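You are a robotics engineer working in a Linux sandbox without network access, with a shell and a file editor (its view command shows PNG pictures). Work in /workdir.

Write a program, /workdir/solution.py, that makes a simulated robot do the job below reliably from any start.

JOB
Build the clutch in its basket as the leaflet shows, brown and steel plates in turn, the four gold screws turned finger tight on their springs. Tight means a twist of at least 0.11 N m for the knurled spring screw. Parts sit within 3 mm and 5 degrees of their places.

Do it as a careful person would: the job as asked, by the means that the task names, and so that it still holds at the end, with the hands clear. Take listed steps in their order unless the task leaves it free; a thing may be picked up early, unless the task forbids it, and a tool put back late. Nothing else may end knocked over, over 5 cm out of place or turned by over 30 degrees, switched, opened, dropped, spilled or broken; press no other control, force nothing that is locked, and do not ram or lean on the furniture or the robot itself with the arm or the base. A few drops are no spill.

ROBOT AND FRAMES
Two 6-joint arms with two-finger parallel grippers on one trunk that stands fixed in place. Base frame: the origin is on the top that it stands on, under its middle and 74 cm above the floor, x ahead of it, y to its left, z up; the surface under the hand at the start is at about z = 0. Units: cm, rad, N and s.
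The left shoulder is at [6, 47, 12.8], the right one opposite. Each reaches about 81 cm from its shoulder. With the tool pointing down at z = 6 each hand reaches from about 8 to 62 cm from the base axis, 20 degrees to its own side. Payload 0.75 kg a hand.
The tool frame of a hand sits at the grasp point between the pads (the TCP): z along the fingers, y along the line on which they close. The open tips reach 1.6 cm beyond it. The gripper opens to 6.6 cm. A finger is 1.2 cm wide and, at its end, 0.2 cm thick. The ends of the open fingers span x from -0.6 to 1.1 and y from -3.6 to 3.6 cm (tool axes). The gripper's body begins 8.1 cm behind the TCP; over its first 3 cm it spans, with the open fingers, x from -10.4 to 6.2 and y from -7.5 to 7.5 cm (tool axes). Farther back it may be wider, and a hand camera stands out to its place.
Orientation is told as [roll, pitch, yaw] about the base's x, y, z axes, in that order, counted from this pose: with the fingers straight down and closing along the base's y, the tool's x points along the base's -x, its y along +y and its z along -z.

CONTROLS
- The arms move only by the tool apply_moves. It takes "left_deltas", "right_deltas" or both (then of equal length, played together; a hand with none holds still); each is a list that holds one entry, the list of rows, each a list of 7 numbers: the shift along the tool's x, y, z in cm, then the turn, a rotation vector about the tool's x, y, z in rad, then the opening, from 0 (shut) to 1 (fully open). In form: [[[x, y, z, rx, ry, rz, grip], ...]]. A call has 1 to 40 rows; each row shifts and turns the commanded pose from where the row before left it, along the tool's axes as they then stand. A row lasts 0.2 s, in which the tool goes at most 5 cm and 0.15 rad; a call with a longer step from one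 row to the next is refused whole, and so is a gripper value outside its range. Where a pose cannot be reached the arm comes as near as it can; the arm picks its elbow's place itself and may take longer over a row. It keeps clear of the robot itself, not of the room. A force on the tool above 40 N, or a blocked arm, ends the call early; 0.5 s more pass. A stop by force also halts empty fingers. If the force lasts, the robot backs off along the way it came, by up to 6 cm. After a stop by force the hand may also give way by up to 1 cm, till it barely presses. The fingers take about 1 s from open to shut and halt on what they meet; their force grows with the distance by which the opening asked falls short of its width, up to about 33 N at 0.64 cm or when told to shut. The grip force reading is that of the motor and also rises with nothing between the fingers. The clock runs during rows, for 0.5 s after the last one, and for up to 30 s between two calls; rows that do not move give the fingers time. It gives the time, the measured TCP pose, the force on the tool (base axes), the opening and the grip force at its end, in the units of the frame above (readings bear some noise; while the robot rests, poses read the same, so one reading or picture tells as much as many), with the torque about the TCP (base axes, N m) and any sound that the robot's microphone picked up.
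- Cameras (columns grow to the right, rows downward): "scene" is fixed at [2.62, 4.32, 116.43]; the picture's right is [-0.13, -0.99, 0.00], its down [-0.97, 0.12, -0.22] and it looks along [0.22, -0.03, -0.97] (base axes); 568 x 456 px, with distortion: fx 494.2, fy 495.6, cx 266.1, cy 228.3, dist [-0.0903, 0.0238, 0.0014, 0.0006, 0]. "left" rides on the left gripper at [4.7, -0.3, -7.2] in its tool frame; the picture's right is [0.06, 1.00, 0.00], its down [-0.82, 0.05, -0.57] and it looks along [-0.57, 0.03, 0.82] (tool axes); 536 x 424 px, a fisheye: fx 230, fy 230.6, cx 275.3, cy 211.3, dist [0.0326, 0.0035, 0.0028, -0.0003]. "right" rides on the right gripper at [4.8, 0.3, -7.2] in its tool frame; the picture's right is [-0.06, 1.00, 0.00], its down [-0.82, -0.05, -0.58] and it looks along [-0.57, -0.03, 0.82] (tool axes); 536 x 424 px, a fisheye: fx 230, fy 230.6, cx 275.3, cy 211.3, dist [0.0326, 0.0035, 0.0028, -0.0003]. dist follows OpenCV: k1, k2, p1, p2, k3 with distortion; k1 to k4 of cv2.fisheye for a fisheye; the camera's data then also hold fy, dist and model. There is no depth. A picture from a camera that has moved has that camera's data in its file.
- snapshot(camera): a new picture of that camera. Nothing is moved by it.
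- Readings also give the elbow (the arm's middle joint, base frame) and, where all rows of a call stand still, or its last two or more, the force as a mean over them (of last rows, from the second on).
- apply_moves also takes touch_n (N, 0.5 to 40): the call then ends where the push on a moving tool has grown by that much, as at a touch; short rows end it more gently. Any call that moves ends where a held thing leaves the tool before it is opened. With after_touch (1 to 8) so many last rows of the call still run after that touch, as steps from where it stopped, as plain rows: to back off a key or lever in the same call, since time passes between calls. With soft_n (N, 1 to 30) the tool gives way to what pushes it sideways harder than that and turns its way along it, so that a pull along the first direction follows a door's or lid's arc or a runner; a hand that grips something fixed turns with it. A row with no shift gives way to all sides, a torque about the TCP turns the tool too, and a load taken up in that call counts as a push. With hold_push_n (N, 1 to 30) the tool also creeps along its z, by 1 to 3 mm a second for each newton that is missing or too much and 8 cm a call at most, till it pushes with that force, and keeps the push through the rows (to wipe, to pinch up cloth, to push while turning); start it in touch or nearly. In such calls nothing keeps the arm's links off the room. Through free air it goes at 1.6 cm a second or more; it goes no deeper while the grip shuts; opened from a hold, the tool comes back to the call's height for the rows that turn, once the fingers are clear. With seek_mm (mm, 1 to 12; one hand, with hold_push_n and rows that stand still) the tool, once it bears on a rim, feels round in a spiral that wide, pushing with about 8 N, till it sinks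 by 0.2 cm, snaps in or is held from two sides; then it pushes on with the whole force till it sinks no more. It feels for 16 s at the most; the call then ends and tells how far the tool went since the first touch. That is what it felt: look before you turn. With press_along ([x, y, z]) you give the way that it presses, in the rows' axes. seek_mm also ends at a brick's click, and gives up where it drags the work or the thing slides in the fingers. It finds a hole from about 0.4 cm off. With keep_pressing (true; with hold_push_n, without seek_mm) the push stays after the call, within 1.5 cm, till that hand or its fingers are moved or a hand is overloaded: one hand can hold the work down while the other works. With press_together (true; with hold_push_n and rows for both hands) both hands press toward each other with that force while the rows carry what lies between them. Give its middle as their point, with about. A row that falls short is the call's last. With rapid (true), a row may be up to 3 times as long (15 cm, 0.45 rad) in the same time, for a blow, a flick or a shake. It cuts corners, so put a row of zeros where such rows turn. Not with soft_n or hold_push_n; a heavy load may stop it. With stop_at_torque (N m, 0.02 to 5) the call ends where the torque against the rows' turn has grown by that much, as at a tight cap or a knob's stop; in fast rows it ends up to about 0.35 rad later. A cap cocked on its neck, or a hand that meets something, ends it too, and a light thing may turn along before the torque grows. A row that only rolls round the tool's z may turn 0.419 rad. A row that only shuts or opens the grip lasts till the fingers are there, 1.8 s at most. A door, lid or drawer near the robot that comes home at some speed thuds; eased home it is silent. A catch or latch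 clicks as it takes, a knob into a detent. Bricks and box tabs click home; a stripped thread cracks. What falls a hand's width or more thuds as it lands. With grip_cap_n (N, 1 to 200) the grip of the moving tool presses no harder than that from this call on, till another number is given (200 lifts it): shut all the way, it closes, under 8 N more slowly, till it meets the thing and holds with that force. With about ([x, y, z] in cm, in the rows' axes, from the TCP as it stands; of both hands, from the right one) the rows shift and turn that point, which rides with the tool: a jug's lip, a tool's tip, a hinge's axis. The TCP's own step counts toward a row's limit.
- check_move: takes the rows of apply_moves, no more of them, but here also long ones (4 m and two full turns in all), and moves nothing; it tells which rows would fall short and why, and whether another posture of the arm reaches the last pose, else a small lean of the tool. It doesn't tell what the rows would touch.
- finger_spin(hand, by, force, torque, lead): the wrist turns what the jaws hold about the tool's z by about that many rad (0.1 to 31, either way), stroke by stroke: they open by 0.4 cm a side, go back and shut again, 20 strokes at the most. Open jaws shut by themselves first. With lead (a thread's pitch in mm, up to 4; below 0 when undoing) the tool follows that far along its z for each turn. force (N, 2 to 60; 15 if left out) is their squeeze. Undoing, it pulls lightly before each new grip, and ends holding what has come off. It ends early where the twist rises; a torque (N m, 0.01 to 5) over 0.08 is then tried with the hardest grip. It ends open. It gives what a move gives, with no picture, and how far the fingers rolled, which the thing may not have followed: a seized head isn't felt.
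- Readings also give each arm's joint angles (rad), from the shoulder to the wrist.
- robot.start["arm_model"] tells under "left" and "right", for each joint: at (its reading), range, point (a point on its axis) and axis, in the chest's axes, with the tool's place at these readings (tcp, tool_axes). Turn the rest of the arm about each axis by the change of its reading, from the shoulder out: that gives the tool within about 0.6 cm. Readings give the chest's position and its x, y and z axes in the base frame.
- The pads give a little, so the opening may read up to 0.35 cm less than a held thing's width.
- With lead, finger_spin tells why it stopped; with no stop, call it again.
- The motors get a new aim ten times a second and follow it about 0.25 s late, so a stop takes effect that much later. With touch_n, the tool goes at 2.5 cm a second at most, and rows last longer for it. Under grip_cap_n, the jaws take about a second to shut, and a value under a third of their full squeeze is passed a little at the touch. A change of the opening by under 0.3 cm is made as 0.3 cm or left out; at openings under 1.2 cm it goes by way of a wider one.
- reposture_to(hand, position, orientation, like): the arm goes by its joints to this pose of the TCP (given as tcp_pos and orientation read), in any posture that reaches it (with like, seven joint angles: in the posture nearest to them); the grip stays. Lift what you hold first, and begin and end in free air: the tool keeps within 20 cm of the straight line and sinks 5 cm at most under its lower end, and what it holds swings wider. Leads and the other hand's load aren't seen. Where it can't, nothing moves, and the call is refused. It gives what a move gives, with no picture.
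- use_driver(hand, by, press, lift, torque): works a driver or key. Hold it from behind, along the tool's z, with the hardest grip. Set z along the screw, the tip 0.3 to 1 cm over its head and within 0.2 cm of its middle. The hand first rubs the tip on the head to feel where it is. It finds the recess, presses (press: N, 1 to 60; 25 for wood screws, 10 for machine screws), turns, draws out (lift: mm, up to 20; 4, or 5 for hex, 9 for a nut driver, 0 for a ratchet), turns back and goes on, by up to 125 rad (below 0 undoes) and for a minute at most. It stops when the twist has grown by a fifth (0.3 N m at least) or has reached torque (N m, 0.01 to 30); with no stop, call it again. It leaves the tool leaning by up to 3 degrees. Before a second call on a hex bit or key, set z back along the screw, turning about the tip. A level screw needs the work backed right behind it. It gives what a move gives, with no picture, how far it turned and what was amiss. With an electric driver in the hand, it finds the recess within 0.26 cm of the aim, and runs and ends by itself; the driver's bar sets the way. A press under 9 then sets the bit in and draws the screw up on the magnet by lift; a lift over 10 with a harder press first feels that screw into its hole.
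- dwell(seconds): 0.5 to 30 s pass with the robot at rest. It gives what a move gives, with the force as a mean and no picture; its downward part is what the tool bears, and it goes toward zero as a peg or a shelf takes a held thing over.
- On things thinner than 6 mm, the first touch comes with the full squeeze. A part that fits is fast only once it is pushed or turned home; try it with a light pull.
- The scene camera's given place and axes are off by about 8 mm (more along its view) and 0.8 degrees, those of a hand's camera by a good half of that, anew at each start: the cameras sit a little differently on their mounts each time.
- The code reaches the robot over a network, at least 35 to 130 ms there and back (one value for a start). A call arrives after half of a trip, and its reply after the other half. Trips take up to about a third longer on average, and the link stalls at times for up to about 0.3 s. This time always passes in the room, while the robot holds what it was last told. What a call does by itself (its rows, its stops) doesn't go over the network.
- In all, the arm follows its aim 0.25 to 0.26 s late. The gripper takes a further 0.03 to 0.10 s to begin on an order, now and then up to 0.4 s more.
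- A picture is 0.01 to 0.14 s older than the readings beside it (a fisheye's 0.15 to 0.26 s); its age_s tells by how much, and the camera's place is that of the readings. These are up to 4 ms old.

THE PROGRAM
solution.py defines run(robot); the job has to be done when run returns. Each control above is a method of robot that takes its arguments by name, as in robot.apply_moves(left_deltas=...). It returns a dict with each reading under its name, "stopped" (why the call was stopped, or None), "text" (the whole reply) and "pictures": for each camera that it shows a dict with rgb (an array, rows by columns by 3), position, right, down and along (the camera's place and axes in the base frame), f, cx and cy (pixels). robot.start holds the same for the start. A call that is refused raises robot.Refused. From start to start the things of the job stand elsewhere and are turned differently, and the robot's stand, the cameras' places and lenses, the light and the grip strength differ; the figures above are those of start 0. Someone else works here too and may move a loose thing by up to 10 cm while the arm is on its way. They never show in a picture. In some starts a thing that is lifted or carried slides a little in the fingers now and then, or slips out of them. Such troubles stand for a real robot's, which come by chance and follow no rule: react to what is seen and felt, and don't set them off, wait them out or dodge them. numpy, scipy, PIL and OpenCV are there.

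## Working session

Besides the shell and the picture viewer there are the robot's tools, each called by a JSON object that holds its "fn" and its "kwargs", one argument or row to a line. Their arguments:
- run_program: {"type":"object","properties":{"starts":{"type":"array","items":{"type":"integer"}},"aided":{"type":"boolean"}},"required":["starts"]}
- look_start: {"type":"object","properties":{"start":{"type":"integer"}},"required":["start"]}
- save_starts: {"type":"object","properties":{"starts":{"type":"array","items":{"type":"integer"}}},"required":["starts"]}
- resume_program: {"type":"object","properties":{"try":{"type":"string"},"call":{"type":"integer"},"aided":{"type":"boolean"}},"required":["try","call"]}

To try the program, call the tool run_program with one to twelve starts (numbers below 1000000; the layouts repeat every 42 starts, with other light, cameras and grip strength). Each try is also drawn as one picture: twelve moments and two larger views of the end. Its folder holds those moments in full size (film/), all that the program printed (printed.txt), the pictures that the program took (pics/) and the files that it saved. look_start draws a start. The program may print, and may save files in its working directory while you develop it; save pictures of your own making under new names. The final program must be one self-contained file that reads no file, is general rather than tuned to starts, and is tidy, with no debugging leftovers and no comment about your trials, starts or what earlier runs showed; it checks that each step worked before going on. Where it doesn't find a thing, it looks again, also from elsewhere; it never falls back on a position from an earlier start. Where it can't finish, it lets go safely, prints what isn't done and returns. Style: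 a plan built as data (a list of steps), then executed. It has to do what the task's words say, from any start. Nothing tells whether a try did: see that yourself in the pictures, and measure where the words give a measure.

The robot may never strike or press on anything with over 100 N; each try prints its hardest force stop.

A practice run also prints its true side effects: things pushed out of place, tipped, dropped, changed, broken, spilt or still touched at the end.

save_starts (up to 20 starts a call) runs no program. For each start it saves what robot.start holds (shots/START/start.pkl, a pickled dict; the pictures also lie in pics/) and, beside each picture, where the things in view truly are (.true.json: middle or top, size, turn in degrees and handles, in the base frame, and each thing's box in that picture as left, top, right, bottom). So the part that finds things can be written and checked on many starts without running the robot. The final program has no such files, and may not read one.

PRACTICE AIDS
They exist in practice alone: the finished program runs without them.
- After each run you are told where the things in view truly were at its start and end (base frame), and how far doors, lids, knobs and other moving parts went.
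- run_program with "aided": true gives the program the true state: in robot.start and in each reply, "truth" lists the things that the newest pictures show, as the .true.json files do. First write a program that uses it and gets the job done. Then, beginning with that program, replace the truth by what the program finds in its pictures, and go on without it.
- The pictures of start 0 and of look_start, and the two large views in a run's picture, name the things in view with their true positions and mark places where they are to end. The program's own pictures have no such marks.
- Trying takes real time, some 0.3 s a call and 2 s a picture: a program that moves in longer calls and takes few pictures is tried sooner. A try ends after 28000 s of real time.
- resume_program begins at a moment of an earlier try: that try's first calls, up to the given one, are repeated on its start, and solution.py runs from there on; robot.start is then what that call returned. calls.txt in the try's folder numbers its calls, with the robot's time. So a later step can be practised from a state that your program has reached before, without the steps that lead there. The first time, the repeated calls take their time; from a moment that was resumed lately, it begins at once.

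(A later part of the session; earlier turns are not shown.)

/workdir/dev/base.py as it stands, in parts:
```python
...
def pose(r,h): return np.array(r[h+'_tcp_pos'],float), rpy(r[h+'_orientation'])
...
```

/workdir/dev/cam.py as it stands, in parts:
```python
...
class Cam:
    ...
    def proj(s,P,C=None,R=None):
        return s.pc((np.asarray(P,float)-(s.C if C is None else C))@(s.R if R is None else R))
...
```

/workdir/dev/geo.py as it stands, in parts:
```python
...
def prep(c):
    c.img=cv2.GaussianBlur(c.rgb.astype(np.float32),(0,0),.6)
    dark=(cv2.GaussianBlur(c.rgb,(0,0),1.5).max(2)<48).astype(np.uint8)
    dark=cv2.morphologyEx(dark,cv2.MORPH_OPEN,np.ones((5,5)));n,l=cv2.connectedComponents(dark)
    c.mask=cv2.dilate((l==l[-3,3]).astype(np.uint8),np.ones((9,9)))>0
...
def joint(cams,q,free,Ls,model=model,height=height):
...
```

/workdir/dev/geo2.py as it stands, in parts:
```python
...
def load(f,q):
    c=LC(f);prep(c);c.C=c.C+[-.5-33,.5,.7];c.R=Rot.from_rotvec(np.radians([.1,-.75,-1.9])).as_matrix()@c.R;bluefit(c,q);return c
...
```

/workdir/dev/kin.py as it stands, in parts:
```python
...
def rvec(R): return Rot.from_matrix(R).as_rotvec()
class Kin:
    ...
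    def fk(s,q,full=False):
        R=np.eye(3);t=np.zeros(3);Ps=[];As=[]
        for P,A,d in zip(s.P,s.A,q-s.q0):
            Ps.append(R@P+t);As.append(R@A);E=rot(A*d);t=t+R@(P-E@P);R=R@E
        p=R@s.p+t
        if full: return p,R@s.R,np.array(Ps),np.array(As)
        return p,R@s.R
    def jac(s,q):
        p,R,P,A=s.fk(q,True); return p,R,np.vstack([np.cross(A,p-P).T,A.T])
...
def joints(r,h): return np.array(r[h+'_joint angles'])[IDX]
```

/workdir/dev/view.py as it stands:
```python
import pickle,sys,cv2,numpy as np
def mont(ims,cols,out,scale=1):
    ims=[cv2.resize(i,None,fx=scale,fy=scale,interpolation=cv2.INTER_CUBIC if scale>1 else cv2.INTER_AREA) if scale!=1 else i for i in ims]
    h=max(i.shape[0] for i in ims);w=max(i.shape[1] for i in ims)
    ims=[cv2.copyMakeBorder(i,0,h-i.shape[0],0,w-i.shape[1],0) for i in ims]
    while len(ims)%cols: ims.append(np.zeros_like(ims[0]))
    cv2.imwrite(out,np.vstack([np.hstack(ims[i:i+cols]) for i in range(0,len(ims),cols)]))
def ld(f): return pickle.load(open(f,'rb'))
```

{"fn": "run_program", "kwargs": {
  "starts": [0,15,21],
  "aided": true
}}

```text
start 0: the program ran to its end; ended at 440 s after 163 calls; force stops 0; side effects: none; picture: runs/007_start0/film.png
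truly, at the start (base frame, cm): brown friction plate middle [28.5, 19.0, 1.5], turned -90.0 degrees; steel clutch plate middle [28.5, -19.0, 1.4], turned -90.0 degrees; brown friction plate middle [28.5, 35.0, 1.5], turned -90.0 degrees; steel clutch plate middle [28.5, -35.0, 1.4], turned -90.0 degrees; brown friction plate middle [44.5, 19.0, 1.5], turned -90.0 degrees; clutch lifter middle [48.3, -44.7, 1.7], turned -32.0 degrees; pressure plate middle [49.6, 39.3, 1.3], turned -138.0 degrees; green clutch spring middle [38.8, -31.9, 1.2], turned 77.0 degrees; green clutch spring middle [49.1, -0.3, 1.2], turned -78.0 degrees; green clutch spring middle [19.7, 3.3, 1.2], turned -141.0 degrees; green clutch spring middle [37.9, -20.7, 1.2], turned 1.0 degrees; knurled spring screw middle [44.5, 6.7, 1.2], turned 86.0 degrees; knurled spring screw middle [19.4, -16.8, 1.2], turned 103.0 degrees; knurled spring screw middle [27.2, -42.6, 1.2], turned 59.0 degrees; knurled spring screw middle [27.2, -9.6, 1.2], turned 61.0 degrees; leaflet middle [63.9, -9.9, 13.3], turned -88.0 degrees
truly, at the end (base frame, cm): brown friction plate middle [28.5, 19.0, 1.5], turned -90.0 degrees; steel clutch plate middle [28.5, -19.0, 1.4], turned -90.0 degrees; brown friction plate middle [28.5, 35.0, 1.5], turned -90.0 degrees; steel clutch plate middle [28.5, -35.0, 1.4], turned -90.0 degrees; brown friction plate middle [44.5, 19.0, 1.5], turned -90.0 degrees; clutch lifter middle [48.3, -44.7, 1.7], turned -32.0 degrees; pressure plate middle [49.6, 39.3, 1.3], turned -138.0 degrees; green clutch spring middle [38.8, -31.9, 1.2], turned 77.0 degrees; green clutch spring middle [49.1, -0.3, 1.2], turned -78.0 degrees; green clutch spring middle [19.7, 3.3, 1.2], turned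 -141.0 degrees; green clutch spring middle [37.9, -20.7, 1.2], turned 1.0 degrees; knurled spring screw middle [44.5, 6.7, 1.2], turned 86.0 degrees; knurled spring screw middle [19.4, -16.8, 1.2], turned 103.0 degrees; knurled spring screw middle [27.2, -42.6, 1.2], turned 59.0 degrees; knurled spring screw middle [27.2, -9.6, 1.2], turned 61.0 degrees

start 15: the program ran to its end; ended at 424 s after 161 calls; force stops 0; side effects: none; picture: runs/007_start15/film.png
truly, at the start (base frame, cm): brown friction plate middle [23.5, 24.0, 1.5], turned -90.0 degrees; steel clutch plate middle [23.2, -12.8, 1.4], turned -89.0 degrees; brown friction plate middle [23.5, 40.0, 1.5], turned -90.0 degrees; steel clutch plate middle [23.5, -30.0, 1.4], turned -90.0 degrees; brown friction plate middle [39.5, 24.0, 1.5], turned -90.0 degrees; clutch lifter middle [35.1, -13.6, 1.7], turned 8.0 degrees; pressure plate middle [47.6, 47.5, 1.3], turned -83.0 degrees; green clutch spring middle [39.4, 0.0, 1.2], turned 35.0 degrees; green clutch spring middle [57.7, -21.0, 1.2], turned 99.0 degrees; green clutch spring middle [32.1, -22.9, 1.2], turned -147.0 degrees; green clutch spring middle [32.9, -26.9, 1.2], turned -103.0 degrees; knurled spring screw middle [17.1, -15.2, 0.9], turned -126.0 degrees; knurled spring screw middle [33.1, -8.9, 1.2], turned -53.0 degrees; knurled spring screw middle [48.9, -31.5, 1.2], turned -119.0 degrees; knurled spring screw middle [23.6, -31.8, 1.3], turned -126.0 degrees; leaflet middle [61.6, 10.6, 13.3], turned -87.0 degrees
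truly, at the end (base frame, cm): brown friction plate middle [23.5, 24.0, 1.5], turned -90.0 degrees; steel clutch plate middle [23.2, -12.8, 1.4], turned -89.0 degrees; brown friction plate middle [23.5, 40.0, 1.5], turned -90.0 degrees; steel clutch plate middle [23.5, -30.0, 1.4], turned -90.0 degrees; brown friction plate middle [39.5, 24.0, 1.5], turned -90.0 degrees; clutch lifter middle [35.1, -13.6, 1.7], turned 8.0 degrees; pressure plate middle [47.6, 47.5, 1.3], turned -83.0 degrees; green clutch spring middle [39.4, 0.0, 1.2], turned 35.0 degrees; green clutch spring middle [57.7, -21.0, 1.2], turned 99.0 degrees; green clutch spring middle [32.1, -22.9, 1.2], turned -147.0 degrees; green clutch spring middle [32.9, -26.9, 1.2], turned -103.0 degrees; knurled spring screw middle [17.1, -15.2, 0.9], turned -126.0 degrees; knurled spring screw middle [33.1, -8.9, 1.2], turned -53.0 degrees; knurled spring screw middle [48.9, -31.5, 1.2], turned -119.0 degrees; knurled spring screw middle [23.6, -31.8, 1.3], turned -126.0 degrees

start 21: the program ran to its end; ended at 414 s after 159 calls; force stops 0; side effects: none; picture: runs/007_start21/film.png
truly, at the start (base frame, cm): brown friction plate middle [28.5, 14.0, 1.5], turned -90.0 degrees; steel clutch plate middle [25.1, -22.5, 1.3], turned -87.0 degrees; brown friction plate middle [28.5, 30.0, 1.5], turned -90.0 degrees; steel clutch plate middle [28.5, -40.0, 1.4], turned -90.0 degrees; brown friction plate middle [44.5, 14.0, 1.5], turned -90.0 degrees; clutch lifter middle [41.0, 4.2, 1.7], turned -47.0 degrees; pressure plate middle [53.0, 36.9, 1.3], turned 140.0 degrees; green clutch spring middle [48.2, -8.0, 1.2], turned 57.0 degrees; green clutch spring middle [37.0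, -49.5, 1.2], turned -13.0 degrees; green clutch spring middle [38.4, -33.7, 1.2], turned 68.0 degrees; green clutch spring middle [43.5, -15.5, 1.2], turned 153.0 degrees; knurled spring screw middle [20.2, -32.9, 1.2], turned 113.0 degrees; knurled spring screw middle [57.6, -39.8, 1.2], turned 21.0 degrees; knurled spring screw middle [22.8, -43.6, 1.2], turned 71.0 degrees; knurled spring screw middle [31.6, -38.6, 2.3], turned -144.0 degrees; leaflet middle [65.4, -12.0, 13.3], turned -96.0 degrees
truly, at the end (base frame, cm): brown friction plate middle [28.5, 14.0, 1.5], turned -90.0 degrees; steel clutch plate middle [25.1, -22.5, 1.3], turned -87.0 degrees; brown friction plate middle [28.5, 30.0, 1.5], turned -90.0 degrees; steel clutch plate middle [28.5, -40.0, 1.4], turned -90.0 degrees; brown friction plate middle [44.5, 14.0, 1.5], turned -90.0 degrees; clutch lifter middle [41.0, 4.2, 1.7], turned -47.0 degrees; pressure plate middle [53.0, 36.9, 1.3], turned 140.0 degrees; green clutch spring middle [48.2, -8.0, 1.2], turned 57.0 degrees; green clutch spring middle [37.0, -49.5, 1.2], turned -13.0 degrees; green clutch spring middle [38.4, -33.7, 1.2], turned 68.0 degrees; green clutch spring middle [43.5, -15.5, 1.2], turned 153.0 degrees; knurled spring screw middle [20.2, -32.9, 1.2], turned 113.0 degrees; knurled spring screw middle [57.6, -39.8, 1.2], turned 21.0 degrees; knurled spring screw middle [22.8, -43.6, 1.2], turned 71.0 degrees; knurled spring screw middle [31.6, -38.6, 2.3], turned -144.0 degrees
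```

```bash
cd /workdir
cat runs/007_*/printed.txt | head; cat > dev/fric.py <<'E'
import sys; sys.path.insert(0,'/workdir/dev')
from base import *
exec(open('/workdir/dev/kin.py').read())
np.set_printoptions(precision=4,suppress=True,linewidth=150)
for s in (0,15,21):
    log,O,am=pickle.load(open(f'/workdir/runs/007_start{s}/log.pkl','rb'))
    for h in ('left','right'):
        K=Kin({'arm_model':am},h);D=[];E=[];G=[];T=[];fe=[]
        for hh,u0,u1,r in log:
            if hh!=h: continue
            q=joints(r,h);p,R,P,A=K.fk(q,True);fe.append(p-r[h+'_tcp_pos'])
            D.append(u1-u0);E.append(u1-q)
            com=[(P[2]+P[1])/2,P[3],p-R[:,2]*12];m=[.8,.8,.9]
            G.append([sum(mm*np.cross(c-P[i],[0,0,-.098])@A[i] for c,mm,j in zip(com,m,(1,3,5)) if i<=j) for i in range(6)])
            J=K.jac(q)[2];T.append(J.T@np.r_[np.array(r[h+'_force'])/100,r[h+'_torque']])
        D,E,G,T=map(np.array,(D,E,G,T));print(s,h,'fk',np.mean(fe,0),np.std(fe,0))
        for i in range(6):
            ok=abs(D[:,i])>.04;sg=np.sign(D[ok,i]);X=np.c_[sg,G[ok,i],sg*abs(G[ok,i])]
            if i in(0,5): X=X[:,:1]
            x=np.linalg.lstsq(X,E[ok,i],rcond=None)[0];k=np.linalg.lstsq(np.c_[E[:,i],np.ones(len(E))],T[:,i],rcond=None)[0]
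            print('  ',i,x,'res',(E[ok,i]-X@x).std().round(4),'plus',E[ok,i][sg>0].mean().round(4),'minus',E[ok,i][sg<0].mean().round(4),'kp',k.round(2),(T[:,i]-k[0]*E[:,i]).std().round(2)) if s!=15 or h=='left' else 0
E
python3 dev/fric.py
```

```text
0 left fk [-0.0018  0.0045  0.0018] [0.0274 0.0247 0.0359]
   0 [0.0027] res 0.0037 plus 0.004 minus -0.0017 kp [-11.38   0.04] 0.42
   1 [-0.0014 -0.0013  0.0014] res 0.0047 plus 0.0004 minus -0.0146 kp [3.07 0.39] 1.01
   2 [-0.0683  0.0006  0.0169] res 0.0084 plus 0.0053 minus 0.0009 kp [-79.52  -0.28] 2.72
   3 [-0.0014  0.87    0.873 ] res 0.0041 plus 0.0026 minus 0.0013 kp [-4.93 -0.03] 0.19
   4 [-0.0001 -0.0121 -0.015 ] res 0.0045 plus -0.0004 minus 0.0007 kp [-58.98  -0.14] 2.01
   5 [0.0068] res 0.005 plus 0.0051 minus -0.0087 kp [-7.43  0.01] 0.09
0 right fk [0.0029 0.001  0.0077] [0.0212 0.0181 0.0342]
   0 [0.0028] res 0.007 plus 0.006 minus 0.0002 kp [-12.13   0.06] 0.34
   1 [-0.0018 -0.0005  0.0014] res 0.0051 plus 0.0056 minus -0.008 kp [-1.59  0.18] 1.02
   2 [ 0.0254 -0.0007 -0.0048] res 0.0079 plus 0.0019 minus -0.0082 kp [-161.79   -0.73] 2.03
   3 [0.0001 0.7139 0.7077] res 0.0024 plus 0.0031 minus 0.0008 kp [-0.55 -0.02] 0.25
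   4 [0.0011 0.0216 0.0153] res 0.0041 plus 0.0025 minus 0.0009 kp [-73.15   0.29] 1.67
   5 [0.0034] res 0.0076 plus 0.0079 minus 0.0004 kp [-5.22  0.03] 0.08
15 left fk [-0.0029  0.0073 -0.0114] [0.0265 0.0216 0.0261]
   0 [0.0027] res 0.0061 plus 0.0051 minus -0.0004 kp [-1.88 -0.02] 0.4
   1 [-0.0036 -0.0004  0.0017] res 0.0032 plus 0.0065 minus -0.0054 kp [27.43  0.38] 0.66
   2 [ 0.0392 -0.001  -0.0084] res 0.0034 plus 0.0003 minus -0.0085 kp [-287.06   -1.15] 1.95
   3 [0.0022 0.3829 0.3768] res 0.004 plus 0.0028 minus -0.0016 kp [-8.37  0.01] 0.2
   4 [0.0012 0.0792 0.0747] res 0.003 plus 0.0031 minus 0.0006 kp [-36.31   0.52] 1.7
   5 [0.0039] res 0.006 plus 0.0083 minus -0.0013 kp [-6.6   0.05] 0.07
15 right fk [-0.0139 -0.0026 -0.0011] [0.025  0.0194 0.0307]
21 left fk [-0.0103  0.0031 -0.0032] [0.0256 0.0252 0.0336]
   0 [0.0015] res 0.0087 plus 0.0076 minus 0.0043 kp [ 0.86 -0.06] 0.5
   1 [-0.0033  0.0003  0.0017] res 0.0073 plus 0.0137 minus -0.0045 kp [35.01  0.4 ] 0.91
   2 [-0.1167 -0.0037  0.0294] res 0.0128 plus -0.007 minus -0.0206 kp [-100.54   -1.34] 2.59
   3 [-0.0037  0.9093  0.89  ] res 0.0058 plus -0.0078 minus -0.0053 kp [-4.19 -0.02] 0.18
   4 [ 0.003  -0.0169 -0.0291] res 0.0091 plus 0.0086 minus 0.004 kp [19.05 -0.02] 2.18
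   5 [0.0077] res 0.0104 plus 0.0132 minus 0.0012 kp [-1.79 -0.  ] 0.11
21 right fk [-0.0106  0.0056 -0.0022] [0.0292 0.0233 0.0274]
   0 [0.0026] res 0.0045 plus 0.0001 minus -0.0051 kp [-19.84  -0.04] 0.31
   1 [-0.0065 -0.0009  0.0021] res 0.0062 plus 0.0034 minus -0.007 kp [-7.2   0.33] 1.01
   2 [-0.0177  0.0007  0.0056] res 0.0089 plus 0.009 minus -0.0021 kp [-118.43    0.39] 2.67
   3 [-0.0022  0.8243  0.8612] res 0.0064 plus 0.0152 minus 0.0065 kp [-0.72  0.04] 0.23
   4 [-0.0028  0.0575  0.1056] res 0.0075 plus -0.0072 minus -0.0117 kp [-9.62  0.15] 1.99
   5 [0.0053] res 0.0068 plus 0.0036 minus -0.0069 kp [-4.39 -0.  ] 0.1
```

```bash
cd /workdir; python3 - <<'E'
import sys; sys.path.insert(0,'/workdir/dev')
from base import *
exec(open('/workdir/dev/kin.py').read())
np.set_printoptions(precision=0,suppress=True,linewidth=170)
log,O,am=pickle.load(open(f'/workdir/runs/007_start21/log.pkl','rb'));h='left'
K=Kin({'arm_model':am},h)
for hh,u0,u1,r in log[:]:
    if hh!=h or (u0==u1).all(): continue
    q=joints(r,h);p,R,J=K.jac(q);a,B=K.fk(u1)
    print(''.join('+' if d>.03 else '-' if d<-.03 else '0' for d in u1-u0),(u1-q)*1000,'tau',J[:3].T@np.array(r[h+'_force'])/10,'dp',(a-p)*10,'dr',rvec(B@R.T)*1000)
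E
```

```text
--+0-- [ 33.   1.  -4. -24.   3.  32.] tau [  4.  -2. -22.   6. -10.  -0.] dp [ 0. -1.  1.] dr [24. -2.  3.]
++-0+- [  3. -14.  38.  -3. -21.  -4.] tau [ 1. 21. 34.  0. 35. -0.] dp [-1.  0. -3.] dr [ 4. -1. -6.]
--++-+ [ -4. -10.  -7.  -7.   6.   6.] tau [-15.  -4. -41.  -1. -33.   0.] dp [2. 2. 7.] dr [ -4. -11.   8.]
-+--++ [  1.  13. -12. -16.  -2.   9.] tau [-0. 22. 43. -0. 32. -0.] dp [ 4. -0. -3.] dr [ 11. -10.  12.]
+-++-+ [ 12.  -2.  -0. -11.  -5.  22.] tau [ -9.  -3. -32.  -1. -20.  -0.] dp [-3. -2.  1.] dr [-4. -1.  5.]
0+--+- [  2.  15. -18.  -3.   3.  -7.] tau [-0. 12. 39. -0. 28.  0.] dp [ 1. -3. -2.] dr [ 2. -2. -9.]
--+-0- [ 1. -4. -7. -9.  5. -6.] tau [  4.   4. -22.   1. -21.   0.] dp [1. 1. 4.] dr [ 2. -9. -7.]
++-+0+ [  6.  10. -21.  -4.  12.   8.] tau [-0. 16. 41. -0. 33. -0.] dp [-1. -3.  1.] dr [ 2. -3.  2.]
+-+--+ [  6. -12.  -3.  -2.   1.   7.] tau [ -1.  -1. -36.  -2. -25.  -0.] dp [-2. -2.  8.] dr [-14.  -4.   0.]
---+++ [ -2.  -3. -19.  -2.   3.   6.] tau [ 0. 26. 15.  0. -2. -0.] dp [ 2. -1.  7.] dr [-16. -11.   9.]
0-++-+ [ 6. -5. -3. -7. -2. 11.] tau [ -5.  12. -21.  -0. -14.  -0.] dp [-2. -2.  4.] dr [-8. -4. -1.]
++--++ [  3.  18. -24.   5.   9.   6.] tau [-1. 20. 43. -0. 33.  0.] dp [-1. -4. -2.] dr [1. 6. 2.]
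-+---- [-7.  7. -7. -1.  1. -6.] tau [ 1. 11. 30.  3. 27. -0.] dp [ 4.  1. -1.] dr [ 2. -1.  1.]
-0-++- [ -3.  18. -28.  -3.  10.  -9.] tau [ 2. 22. 42.  1. 36. -0.] dp [ 3. -1. -1.] dr [ 2. -2. -5.]
-+++-+ [ -1.  21. -23.  -6.  12.  15.] tau [  3. -17. -11.   2.  -2.  -0.] dp [ 3.  0. -5.] dr [13.  3. 15.]
+-+--+ [  8.  -9.   0. -11.   4.   9.] tau [ -6.   1. -35.  -2. -28.  -0.] dp [-2. -0.  4.] dr [  3. -12.  -1.]
+-++-+ [12. -1.  1. -1. -3. 16.] tau [ -9.   0. -28.   0. -18.  -0.] dp [-4. -2. -0.] dr [-1.  6.  2.]
++--+- [  5.  22. -32.  -1.  12.  -8.] tau [ 1. 21. 41.  0. 38.  0.] dp [-1. -3. -2.] dr [  2.  -0. -12.]
--++-- [ -1. -16.  -8.  -8.   6.  -0.] tau [ -4.  -8. -36.   5. -29.   0.] dp [ 1.  2. 10.] dr [ -3. -20.  -2.]
+-+--+ [ 15.  -9.  -6. -17.  10.  18.] tau [  1.  -1. -33.   1. -25.  -0.] dp [-3. -2.  6.] dr [  9. -15.   1.]
+-++-- [ 11.   2. -12.  -3.  17.   3.] tau [ -3.  -2. -28.  -1. -17.   0.] dp [-3. -2.  2.] dr [  7.   3. -10.]
++--++ [  4.  19. -33.   4.  19.  12.] tau [-1. 20. 42. -0. 30. -0.] dp [-2. -4. -0.] dr [3. 6. 8.]
--++-+ [  7.  -6. -13. -16.  12.  21.] tau [ -3.  -9. -38.   1. -24.   0.] dp [-0. -0.  6.] dr [  5. -12.  11.]
+-+-++ [12.  2. -8. -4. 11. 10.] tau [ -5.  -1. -28.  -3. -19.  -0.] dp [-3. -2.  2.] dr [ 6. -1. -3.]
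-+-+++ [ -3.  14. -20.   2.   1.  12.] tau [21. 17. 43. -1. 37.  0.] dp [ 3. -2. -1.] dr [-3.  4. 13.]
+0--+- [  5.  20. -39.  -3.  21.  -6.] tau [ 0. 14. 21.  0. 15. -0.] dp [-1. -3.  1.] dr [  3.  -1. -11.]
--++-+ [  1.  -4.  -9. -11.   1.  17.] tau [ -6.  -1. -31.   3. -21.   0.] dp [ 2. -0.  4.] dr [  0. -10.  11.]
-+--++ [  6.  21. -39. -16.  18.  13.] tau [ 1. 14. 37.  0. 23. -0.] dp [ 5. -3.  3.] dr [ 12. -10.   8.]
--++-+ [  6.  -5.  -9. -29.  -2.  35.] tau [ -5.   1. -27.   3. -16.  -0.] dp [1. 0. 4.] dr [ 5. -9. 13.]
++--+- [  5.  18. -33.  -4.  19.  -4.] tau [ 2. 14. 29.  1. 13.  0.] dp [ 2. -4.  3.] dr [  7.  -1. -10.]
--+0+- [ 30.   3.  -6. -23.   8.  30.] tau [  3.  -1. -18.   5.  -8.  -0.] dp [-0. -0.  1.] dr [23.  3.  4.]
```

```bash
cd /workdir
cat > dev/fing.py <<'E'
import sys; sys.path.insert(0,'/workdir/dev')
from geo import *
from base import pose
np.set_printoptions(precision=3,suppress=True,linewidth=150)
sets=[]
for s in (0,15,21):
    for h in('left','right'):
        vs=[]
        for g in (100,70,45,25,10):
            c=LC(f'/workdir/runs/007_start{s}/{h}_f{g}.pkl');p,R=pose(c.p['read'],h);c.C=R.T@(c.C-p);c.R=R.T@c.R;c.w=c.p['read'][h+'_grip_width'];prep(c);vs.append(c)
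        sets.append(vs)
if __name__=='__main__':
    print([c.w for c in sets[0]],sets[0][0].C,sets[1][0].C,sets[2][0].C,sets[0][0].R)
    ims=[]
    for c in (sets[0][0],sets[1][2],sets[2][0],sets[3][4]):
        im=cv2.resize((255*(c.rgb[:,:,::-1]/255.)**.6).astype(np.uint8),None,fx=3,fy=3,interpolation=cv2.INTER_CUBIC)
        for sg in(1,-1):
            for P in [(.6,0,1.6),(-.6,0,1.6),(0,0,0),(-2,0,-5)]:
                uv=c.proj(np.array(P)+[0,sg*c.w/2,0]);cv2.circle(im,tuple(((uv+.5)*3).astype(int)),3,(0,255,0),-1)
        ims.append(im[450:1150,450:1200])
    mont(ims,2,'/workdir/dev/a.png')
E
python3 dev/fing.py
```

```text
[6.6, 4.61, 2.99, 1.7, 0.59] [ 4.79  -0.306 -7.137] [ 4.734  0.333 -7.219] [ 4.746 -0.304 -7.125] [[ 0.059 -0.816 -0.574]
 [ 0.998  0.049  0.033]
 [ 0.001 -0.575  0.818]]
```

View /workdir/dev/a.png

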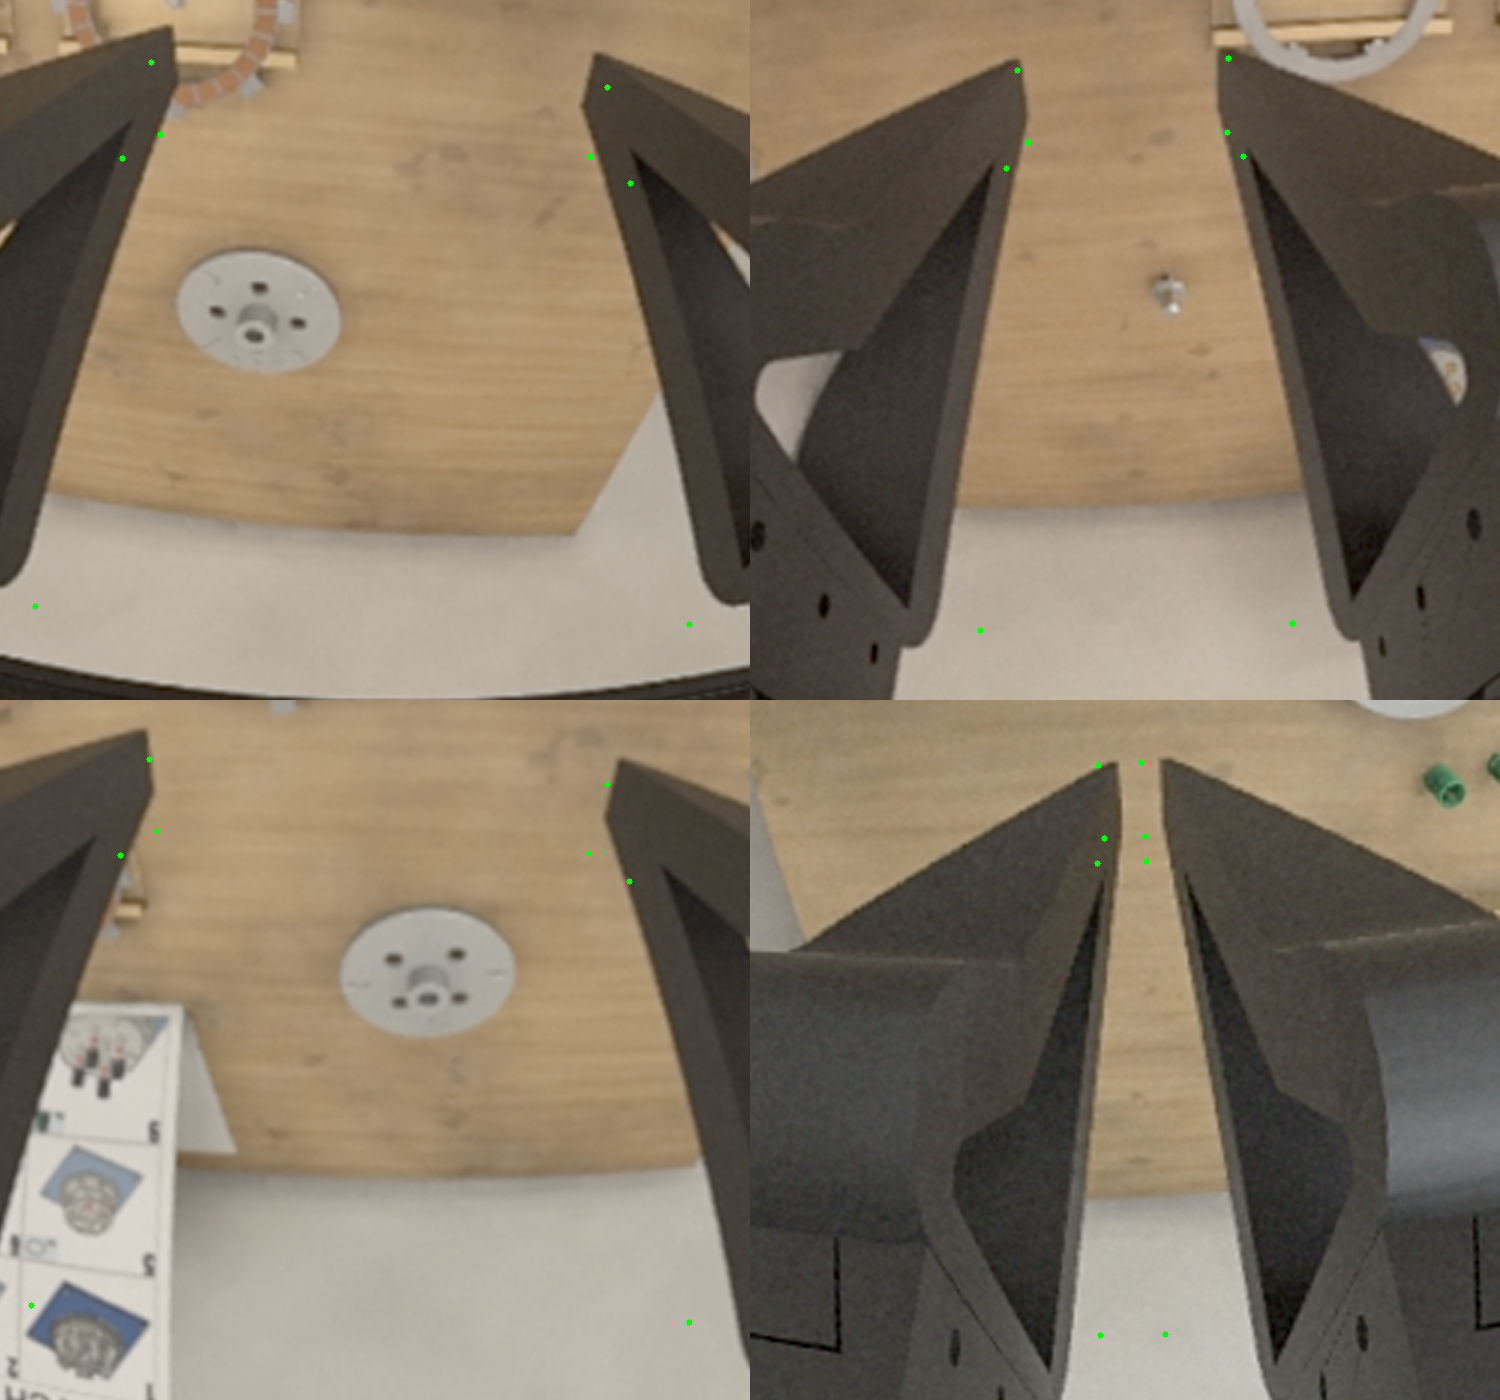

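```bash
cd /workdir; cat > dev/fing2.py <<'E'
from fing import *
def fmodel(q,w):
    A=np.array([q['ax'],q['ay'],q['az']]);B=np.array([q['bx'],q['by'],q['bz']])
    es=[seg(B,A,5,.2),seg((q['fx'],q['fy'],-4),B,24,.06),seg(A+[0,q['at'],0],(q['nx'],q['ny'],-.6),12,.1)]
    P=np.vstack([e[0] for e in es])+[0,w/2,0];T=np.vstack([e[1] for e in es])
    return np.vstack([P,P*[1,-1,1]]),np.vstack([T,-T*[1,-1,1]])
def meas(c,P,T,L,C,R):
    uv=c.proj(P,C,R);t=c.proj(P+T*.01,C,R)-uv;t/=np.linalg.norm(t,axis=1)[:,None];n=t[:,::-1]*[1,-1]
    s=np.arange(-L-1,L+1.01,.5);g=(uv[:,None]+n[:,None]*s[None,:,None]).astype(np.float32)
    pr=cv2.remap(c.img,g[...,0],g[...,1],cv2.INTER_CUBIC).mean(2);G=pr[:,2:]-pr[:,:-2];G=G*SG;s=s[1:-1]
    j=G[:,1:-1].argmax(1)+1;i=np.arange(len(P));a,b,d=G[i,j-1],G[i,j],G[i,j+1]
    return uv+n*(s[j]+.25*(a-d)/np.minimum(a-2*b+d,-1e-3).clip(-99,0)).clip(-L,L)[:,None],n,b
q=dict(ax=.6,ay=0,az=1.6,bx=-.3,by=0,bz=1.6,fx=-1.8,fy=.3,at=.1,nx=1.5,ny=1.3)
X=np.zeros((6,6));SG=1
for k,vs in enumerate(sets):
    c=vs[1];g=c.img.mean(2)<75;obs=[];P=[]
    for sg in(1,-1):
        p=np.array([.6,sg*c.w/2,1.6]);u=c.proj(p).astype(int);sub=g[u[1]-18:u[1]+14,u[0]-15:u[0]+15];sub=cv2.morphologyEx(sub.astype(np.uint8),cv2.MORPH_OPEN,np.ones((2,2)));ys,xs=np.nonzero(sub);j=(ys+sg*xs*.5).argmin();obs.append([xs[j]+u[0]-15,ys[j]+u[1]-18]);P.append(p)
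    X[k,:3]=least_squares(lambda x:np.r_[(c.proj(np.array(P),c.C+x)-obs).ravel(),x*2],np.zeros(3)).x
print(X[:,:3])
def cp(c,x): return c.C+x[:3],Rot.from_rotvec(x[3:]).as_matrix()@c.R
c=sets[0][0];P,T=fmodel(q,c.w);b=[]
for SG in(1,-1): b.append(np.median(meas(c,P,T,10,*cp(c,X[0]))[2]))
SG=(1,-1)[int(np.argmax(b))];print('SG',SG,b)
ks=list(q)
for L in(14,8,4,2,2):
    M=[[meas(c,*fmodel(q,c.w),L,*cp(c,X[k])) for c in vs] for k,vs in enumerate(sets)]
    def f(x):
        qq=dict(zip(ks,x));Y=x[len(ks):].reshape(6,6)
        r=[((c.proj(fmodel(qq,c.w)[0],*cp(c,Y[k]))-m)*n).sum(1)*(b>8) for k,vs in enumerate(sets) for c,(m,n,b) in zip(vs,M[k])]
        return np.r_[np.concatenate(r),(Y[:,:3]/.3).ravel()*.2,(Y[:,3:]/.005).ravel()*.2,(x[:len(ks)]-x0[:len(ks)])*.3]
    x0=np.r_[list(q.values()),X.ravel()];s=least_squares(f,x0,loss='soft_l1',f_scale=.3,max_nfev=15);q=dict(zip(ks,s.x));X=s.x[len(ks):].reshape(6,6)
r=s.fun[:30*82].reshape(6,5,82);print('med res per opening',np.median(abs(r),axis=(0,2)),np.median(r,axis=(0,2)),np.median(r,axis=(0,1)).round(1))
print({k:round(float(v),3) for k,v in q.items()});print(np.c_[X[:,:3],np.degrees(X[:,3:])])
for s in sets: print([c.w for c in s])
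E
cd dev; python3 fing2.py
```

```text
[[-0.17  -0.088 -0.795]
 [ 0.531  0.257 -1.421]
 [-0.461 -0.055  0.203]
 [ 0.027 -0.309 -0.057]
 [-0.807 -0.145  0.241]
 [ 0.421  0.243 -1.949]]
SG 1 [np.float32(32.81507), np.float32(2.061634)]
med res per opening [0.126 0.157 0.162 0.171 0.139] [ 0.     0.     0.    -0.011  0.01 ] [ 0.   0.   0.   0.  -0.   0.   0.   0.   0.   0.   0.   0.  -0.   0.   0.   0.   0.   0.   0.   0.   0.   0.   0.   0.   0.   0.   0.   0.   0.
  0.   0.   0.   0.   0.   0.   0.   0.   0.   0.   0.   0.   0.   0.   0.   0.   0.  -0.  -0.   0.   0.   0.  -0.   0.   0.   0.   0.   0.   0.
  0.  -0.  -0.1 -0.  -0.   0.   0.   0.   0.  -0.  -0.  -0.  -0.  -0.1  0.  -0.  -0.1 -0.2 -0.1 -0.   0.   0.  -0.1 -0.1]
{'ax': 0.743, 'ay': -0.003, 'az': 2.086, 'bx': -0.233, 'by': -0.007, 'bz': 2.068, 'fx': -2.455, 'fy': 0.614, 'at': 0.182, 'nx': 1.279, 'ny': 1.349}
[[ 0.116 -0.203 -0.538 -0.475 -0.51  -0.628]
 [ 0.28   0.081 -0.274  0.142  0.068 -0.221]
 [-0.411 -0.029  0.516  0.136  0.652 -0.036]
 [ 0.164 -0.297  0.342 -0.096  0.002 -0.195]
 [-0.666 -0.08   0.5    0.095  0.153  0.179]
 [ 0.176 -0.506 -0.207  1.24  -1.699 -3.924]]
[6.6, 4.61, 2.99, 1.7, 0.59]
[6.6, 4.61, 2.99, 1.7, 0.59]
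[6.61, 4.61, 2.99, 1.71, 0.61]
[6.61, 4.61, 2.99, 1.71, 0.61]
[6.56, 4.6, 3.0, 1.68, 0.6]
[6.6, 4.6, 3.0, 1.68, 0.6]
```

```bash
cd /workdir/dev; cat >> fing2.py <<'E'
print(np.mean([[b>8 for m,n,b in mm] for mm in M],axis=(0,1)).round(1))
ims=[]
for k,j in((0,0),(1,2),(4,1),(5,2)):
    c=sets[k][j];im=cv2.resize((255*(c.rgb[:,:,::-1]/255.)**.6).astype(np.uint8),None,fx=2,fy=2,interpolation=cv2.INTER_CUBIC)
    for uv in c.proj(fmodel(q,c.w)[0],*cp(c,X[k])): cv2.circle(im,tuple(((uv+.5)*2).astype(int)),1,(0,255,0),-1)
    ims.append(im[280:740,300:800])
mont(ims,4,'/workdir/dev/a.png')
E
python3 fing2.py | tail -4
```

```text
[6.6, 4.6, 3.0, 1.68, 0.6]
[0.8 0.9 0.8 0.8 0.9 0.9 0.8 0.8 0.8 0.9 0.9 0.8 0.8 0.8 0.8 0.9 0.9 0.8 0.8 0.8 0.8 0.8 0.8 0.8 0.9 0.8 0.8 0.8 0.8 0.9 0.8 0.8 0.8 0.8 0.8 0.8 0.8
 0.8 0.8 0.8 0.8 0.9 0.9 0.9 0.9 0.9 0.9 0.9 0.9 0.9 0.9 0.9 0.9 0.9 0.9 0.9 0.9 0.9 0.9 0.9 1.  0.9 1.  0.9 0.9 0.9 0.9 0.9 0.9 0.9 0.9 1.  1.  1.
 1.  1.  1.  1.  1.  1.  1.  1. ]
```

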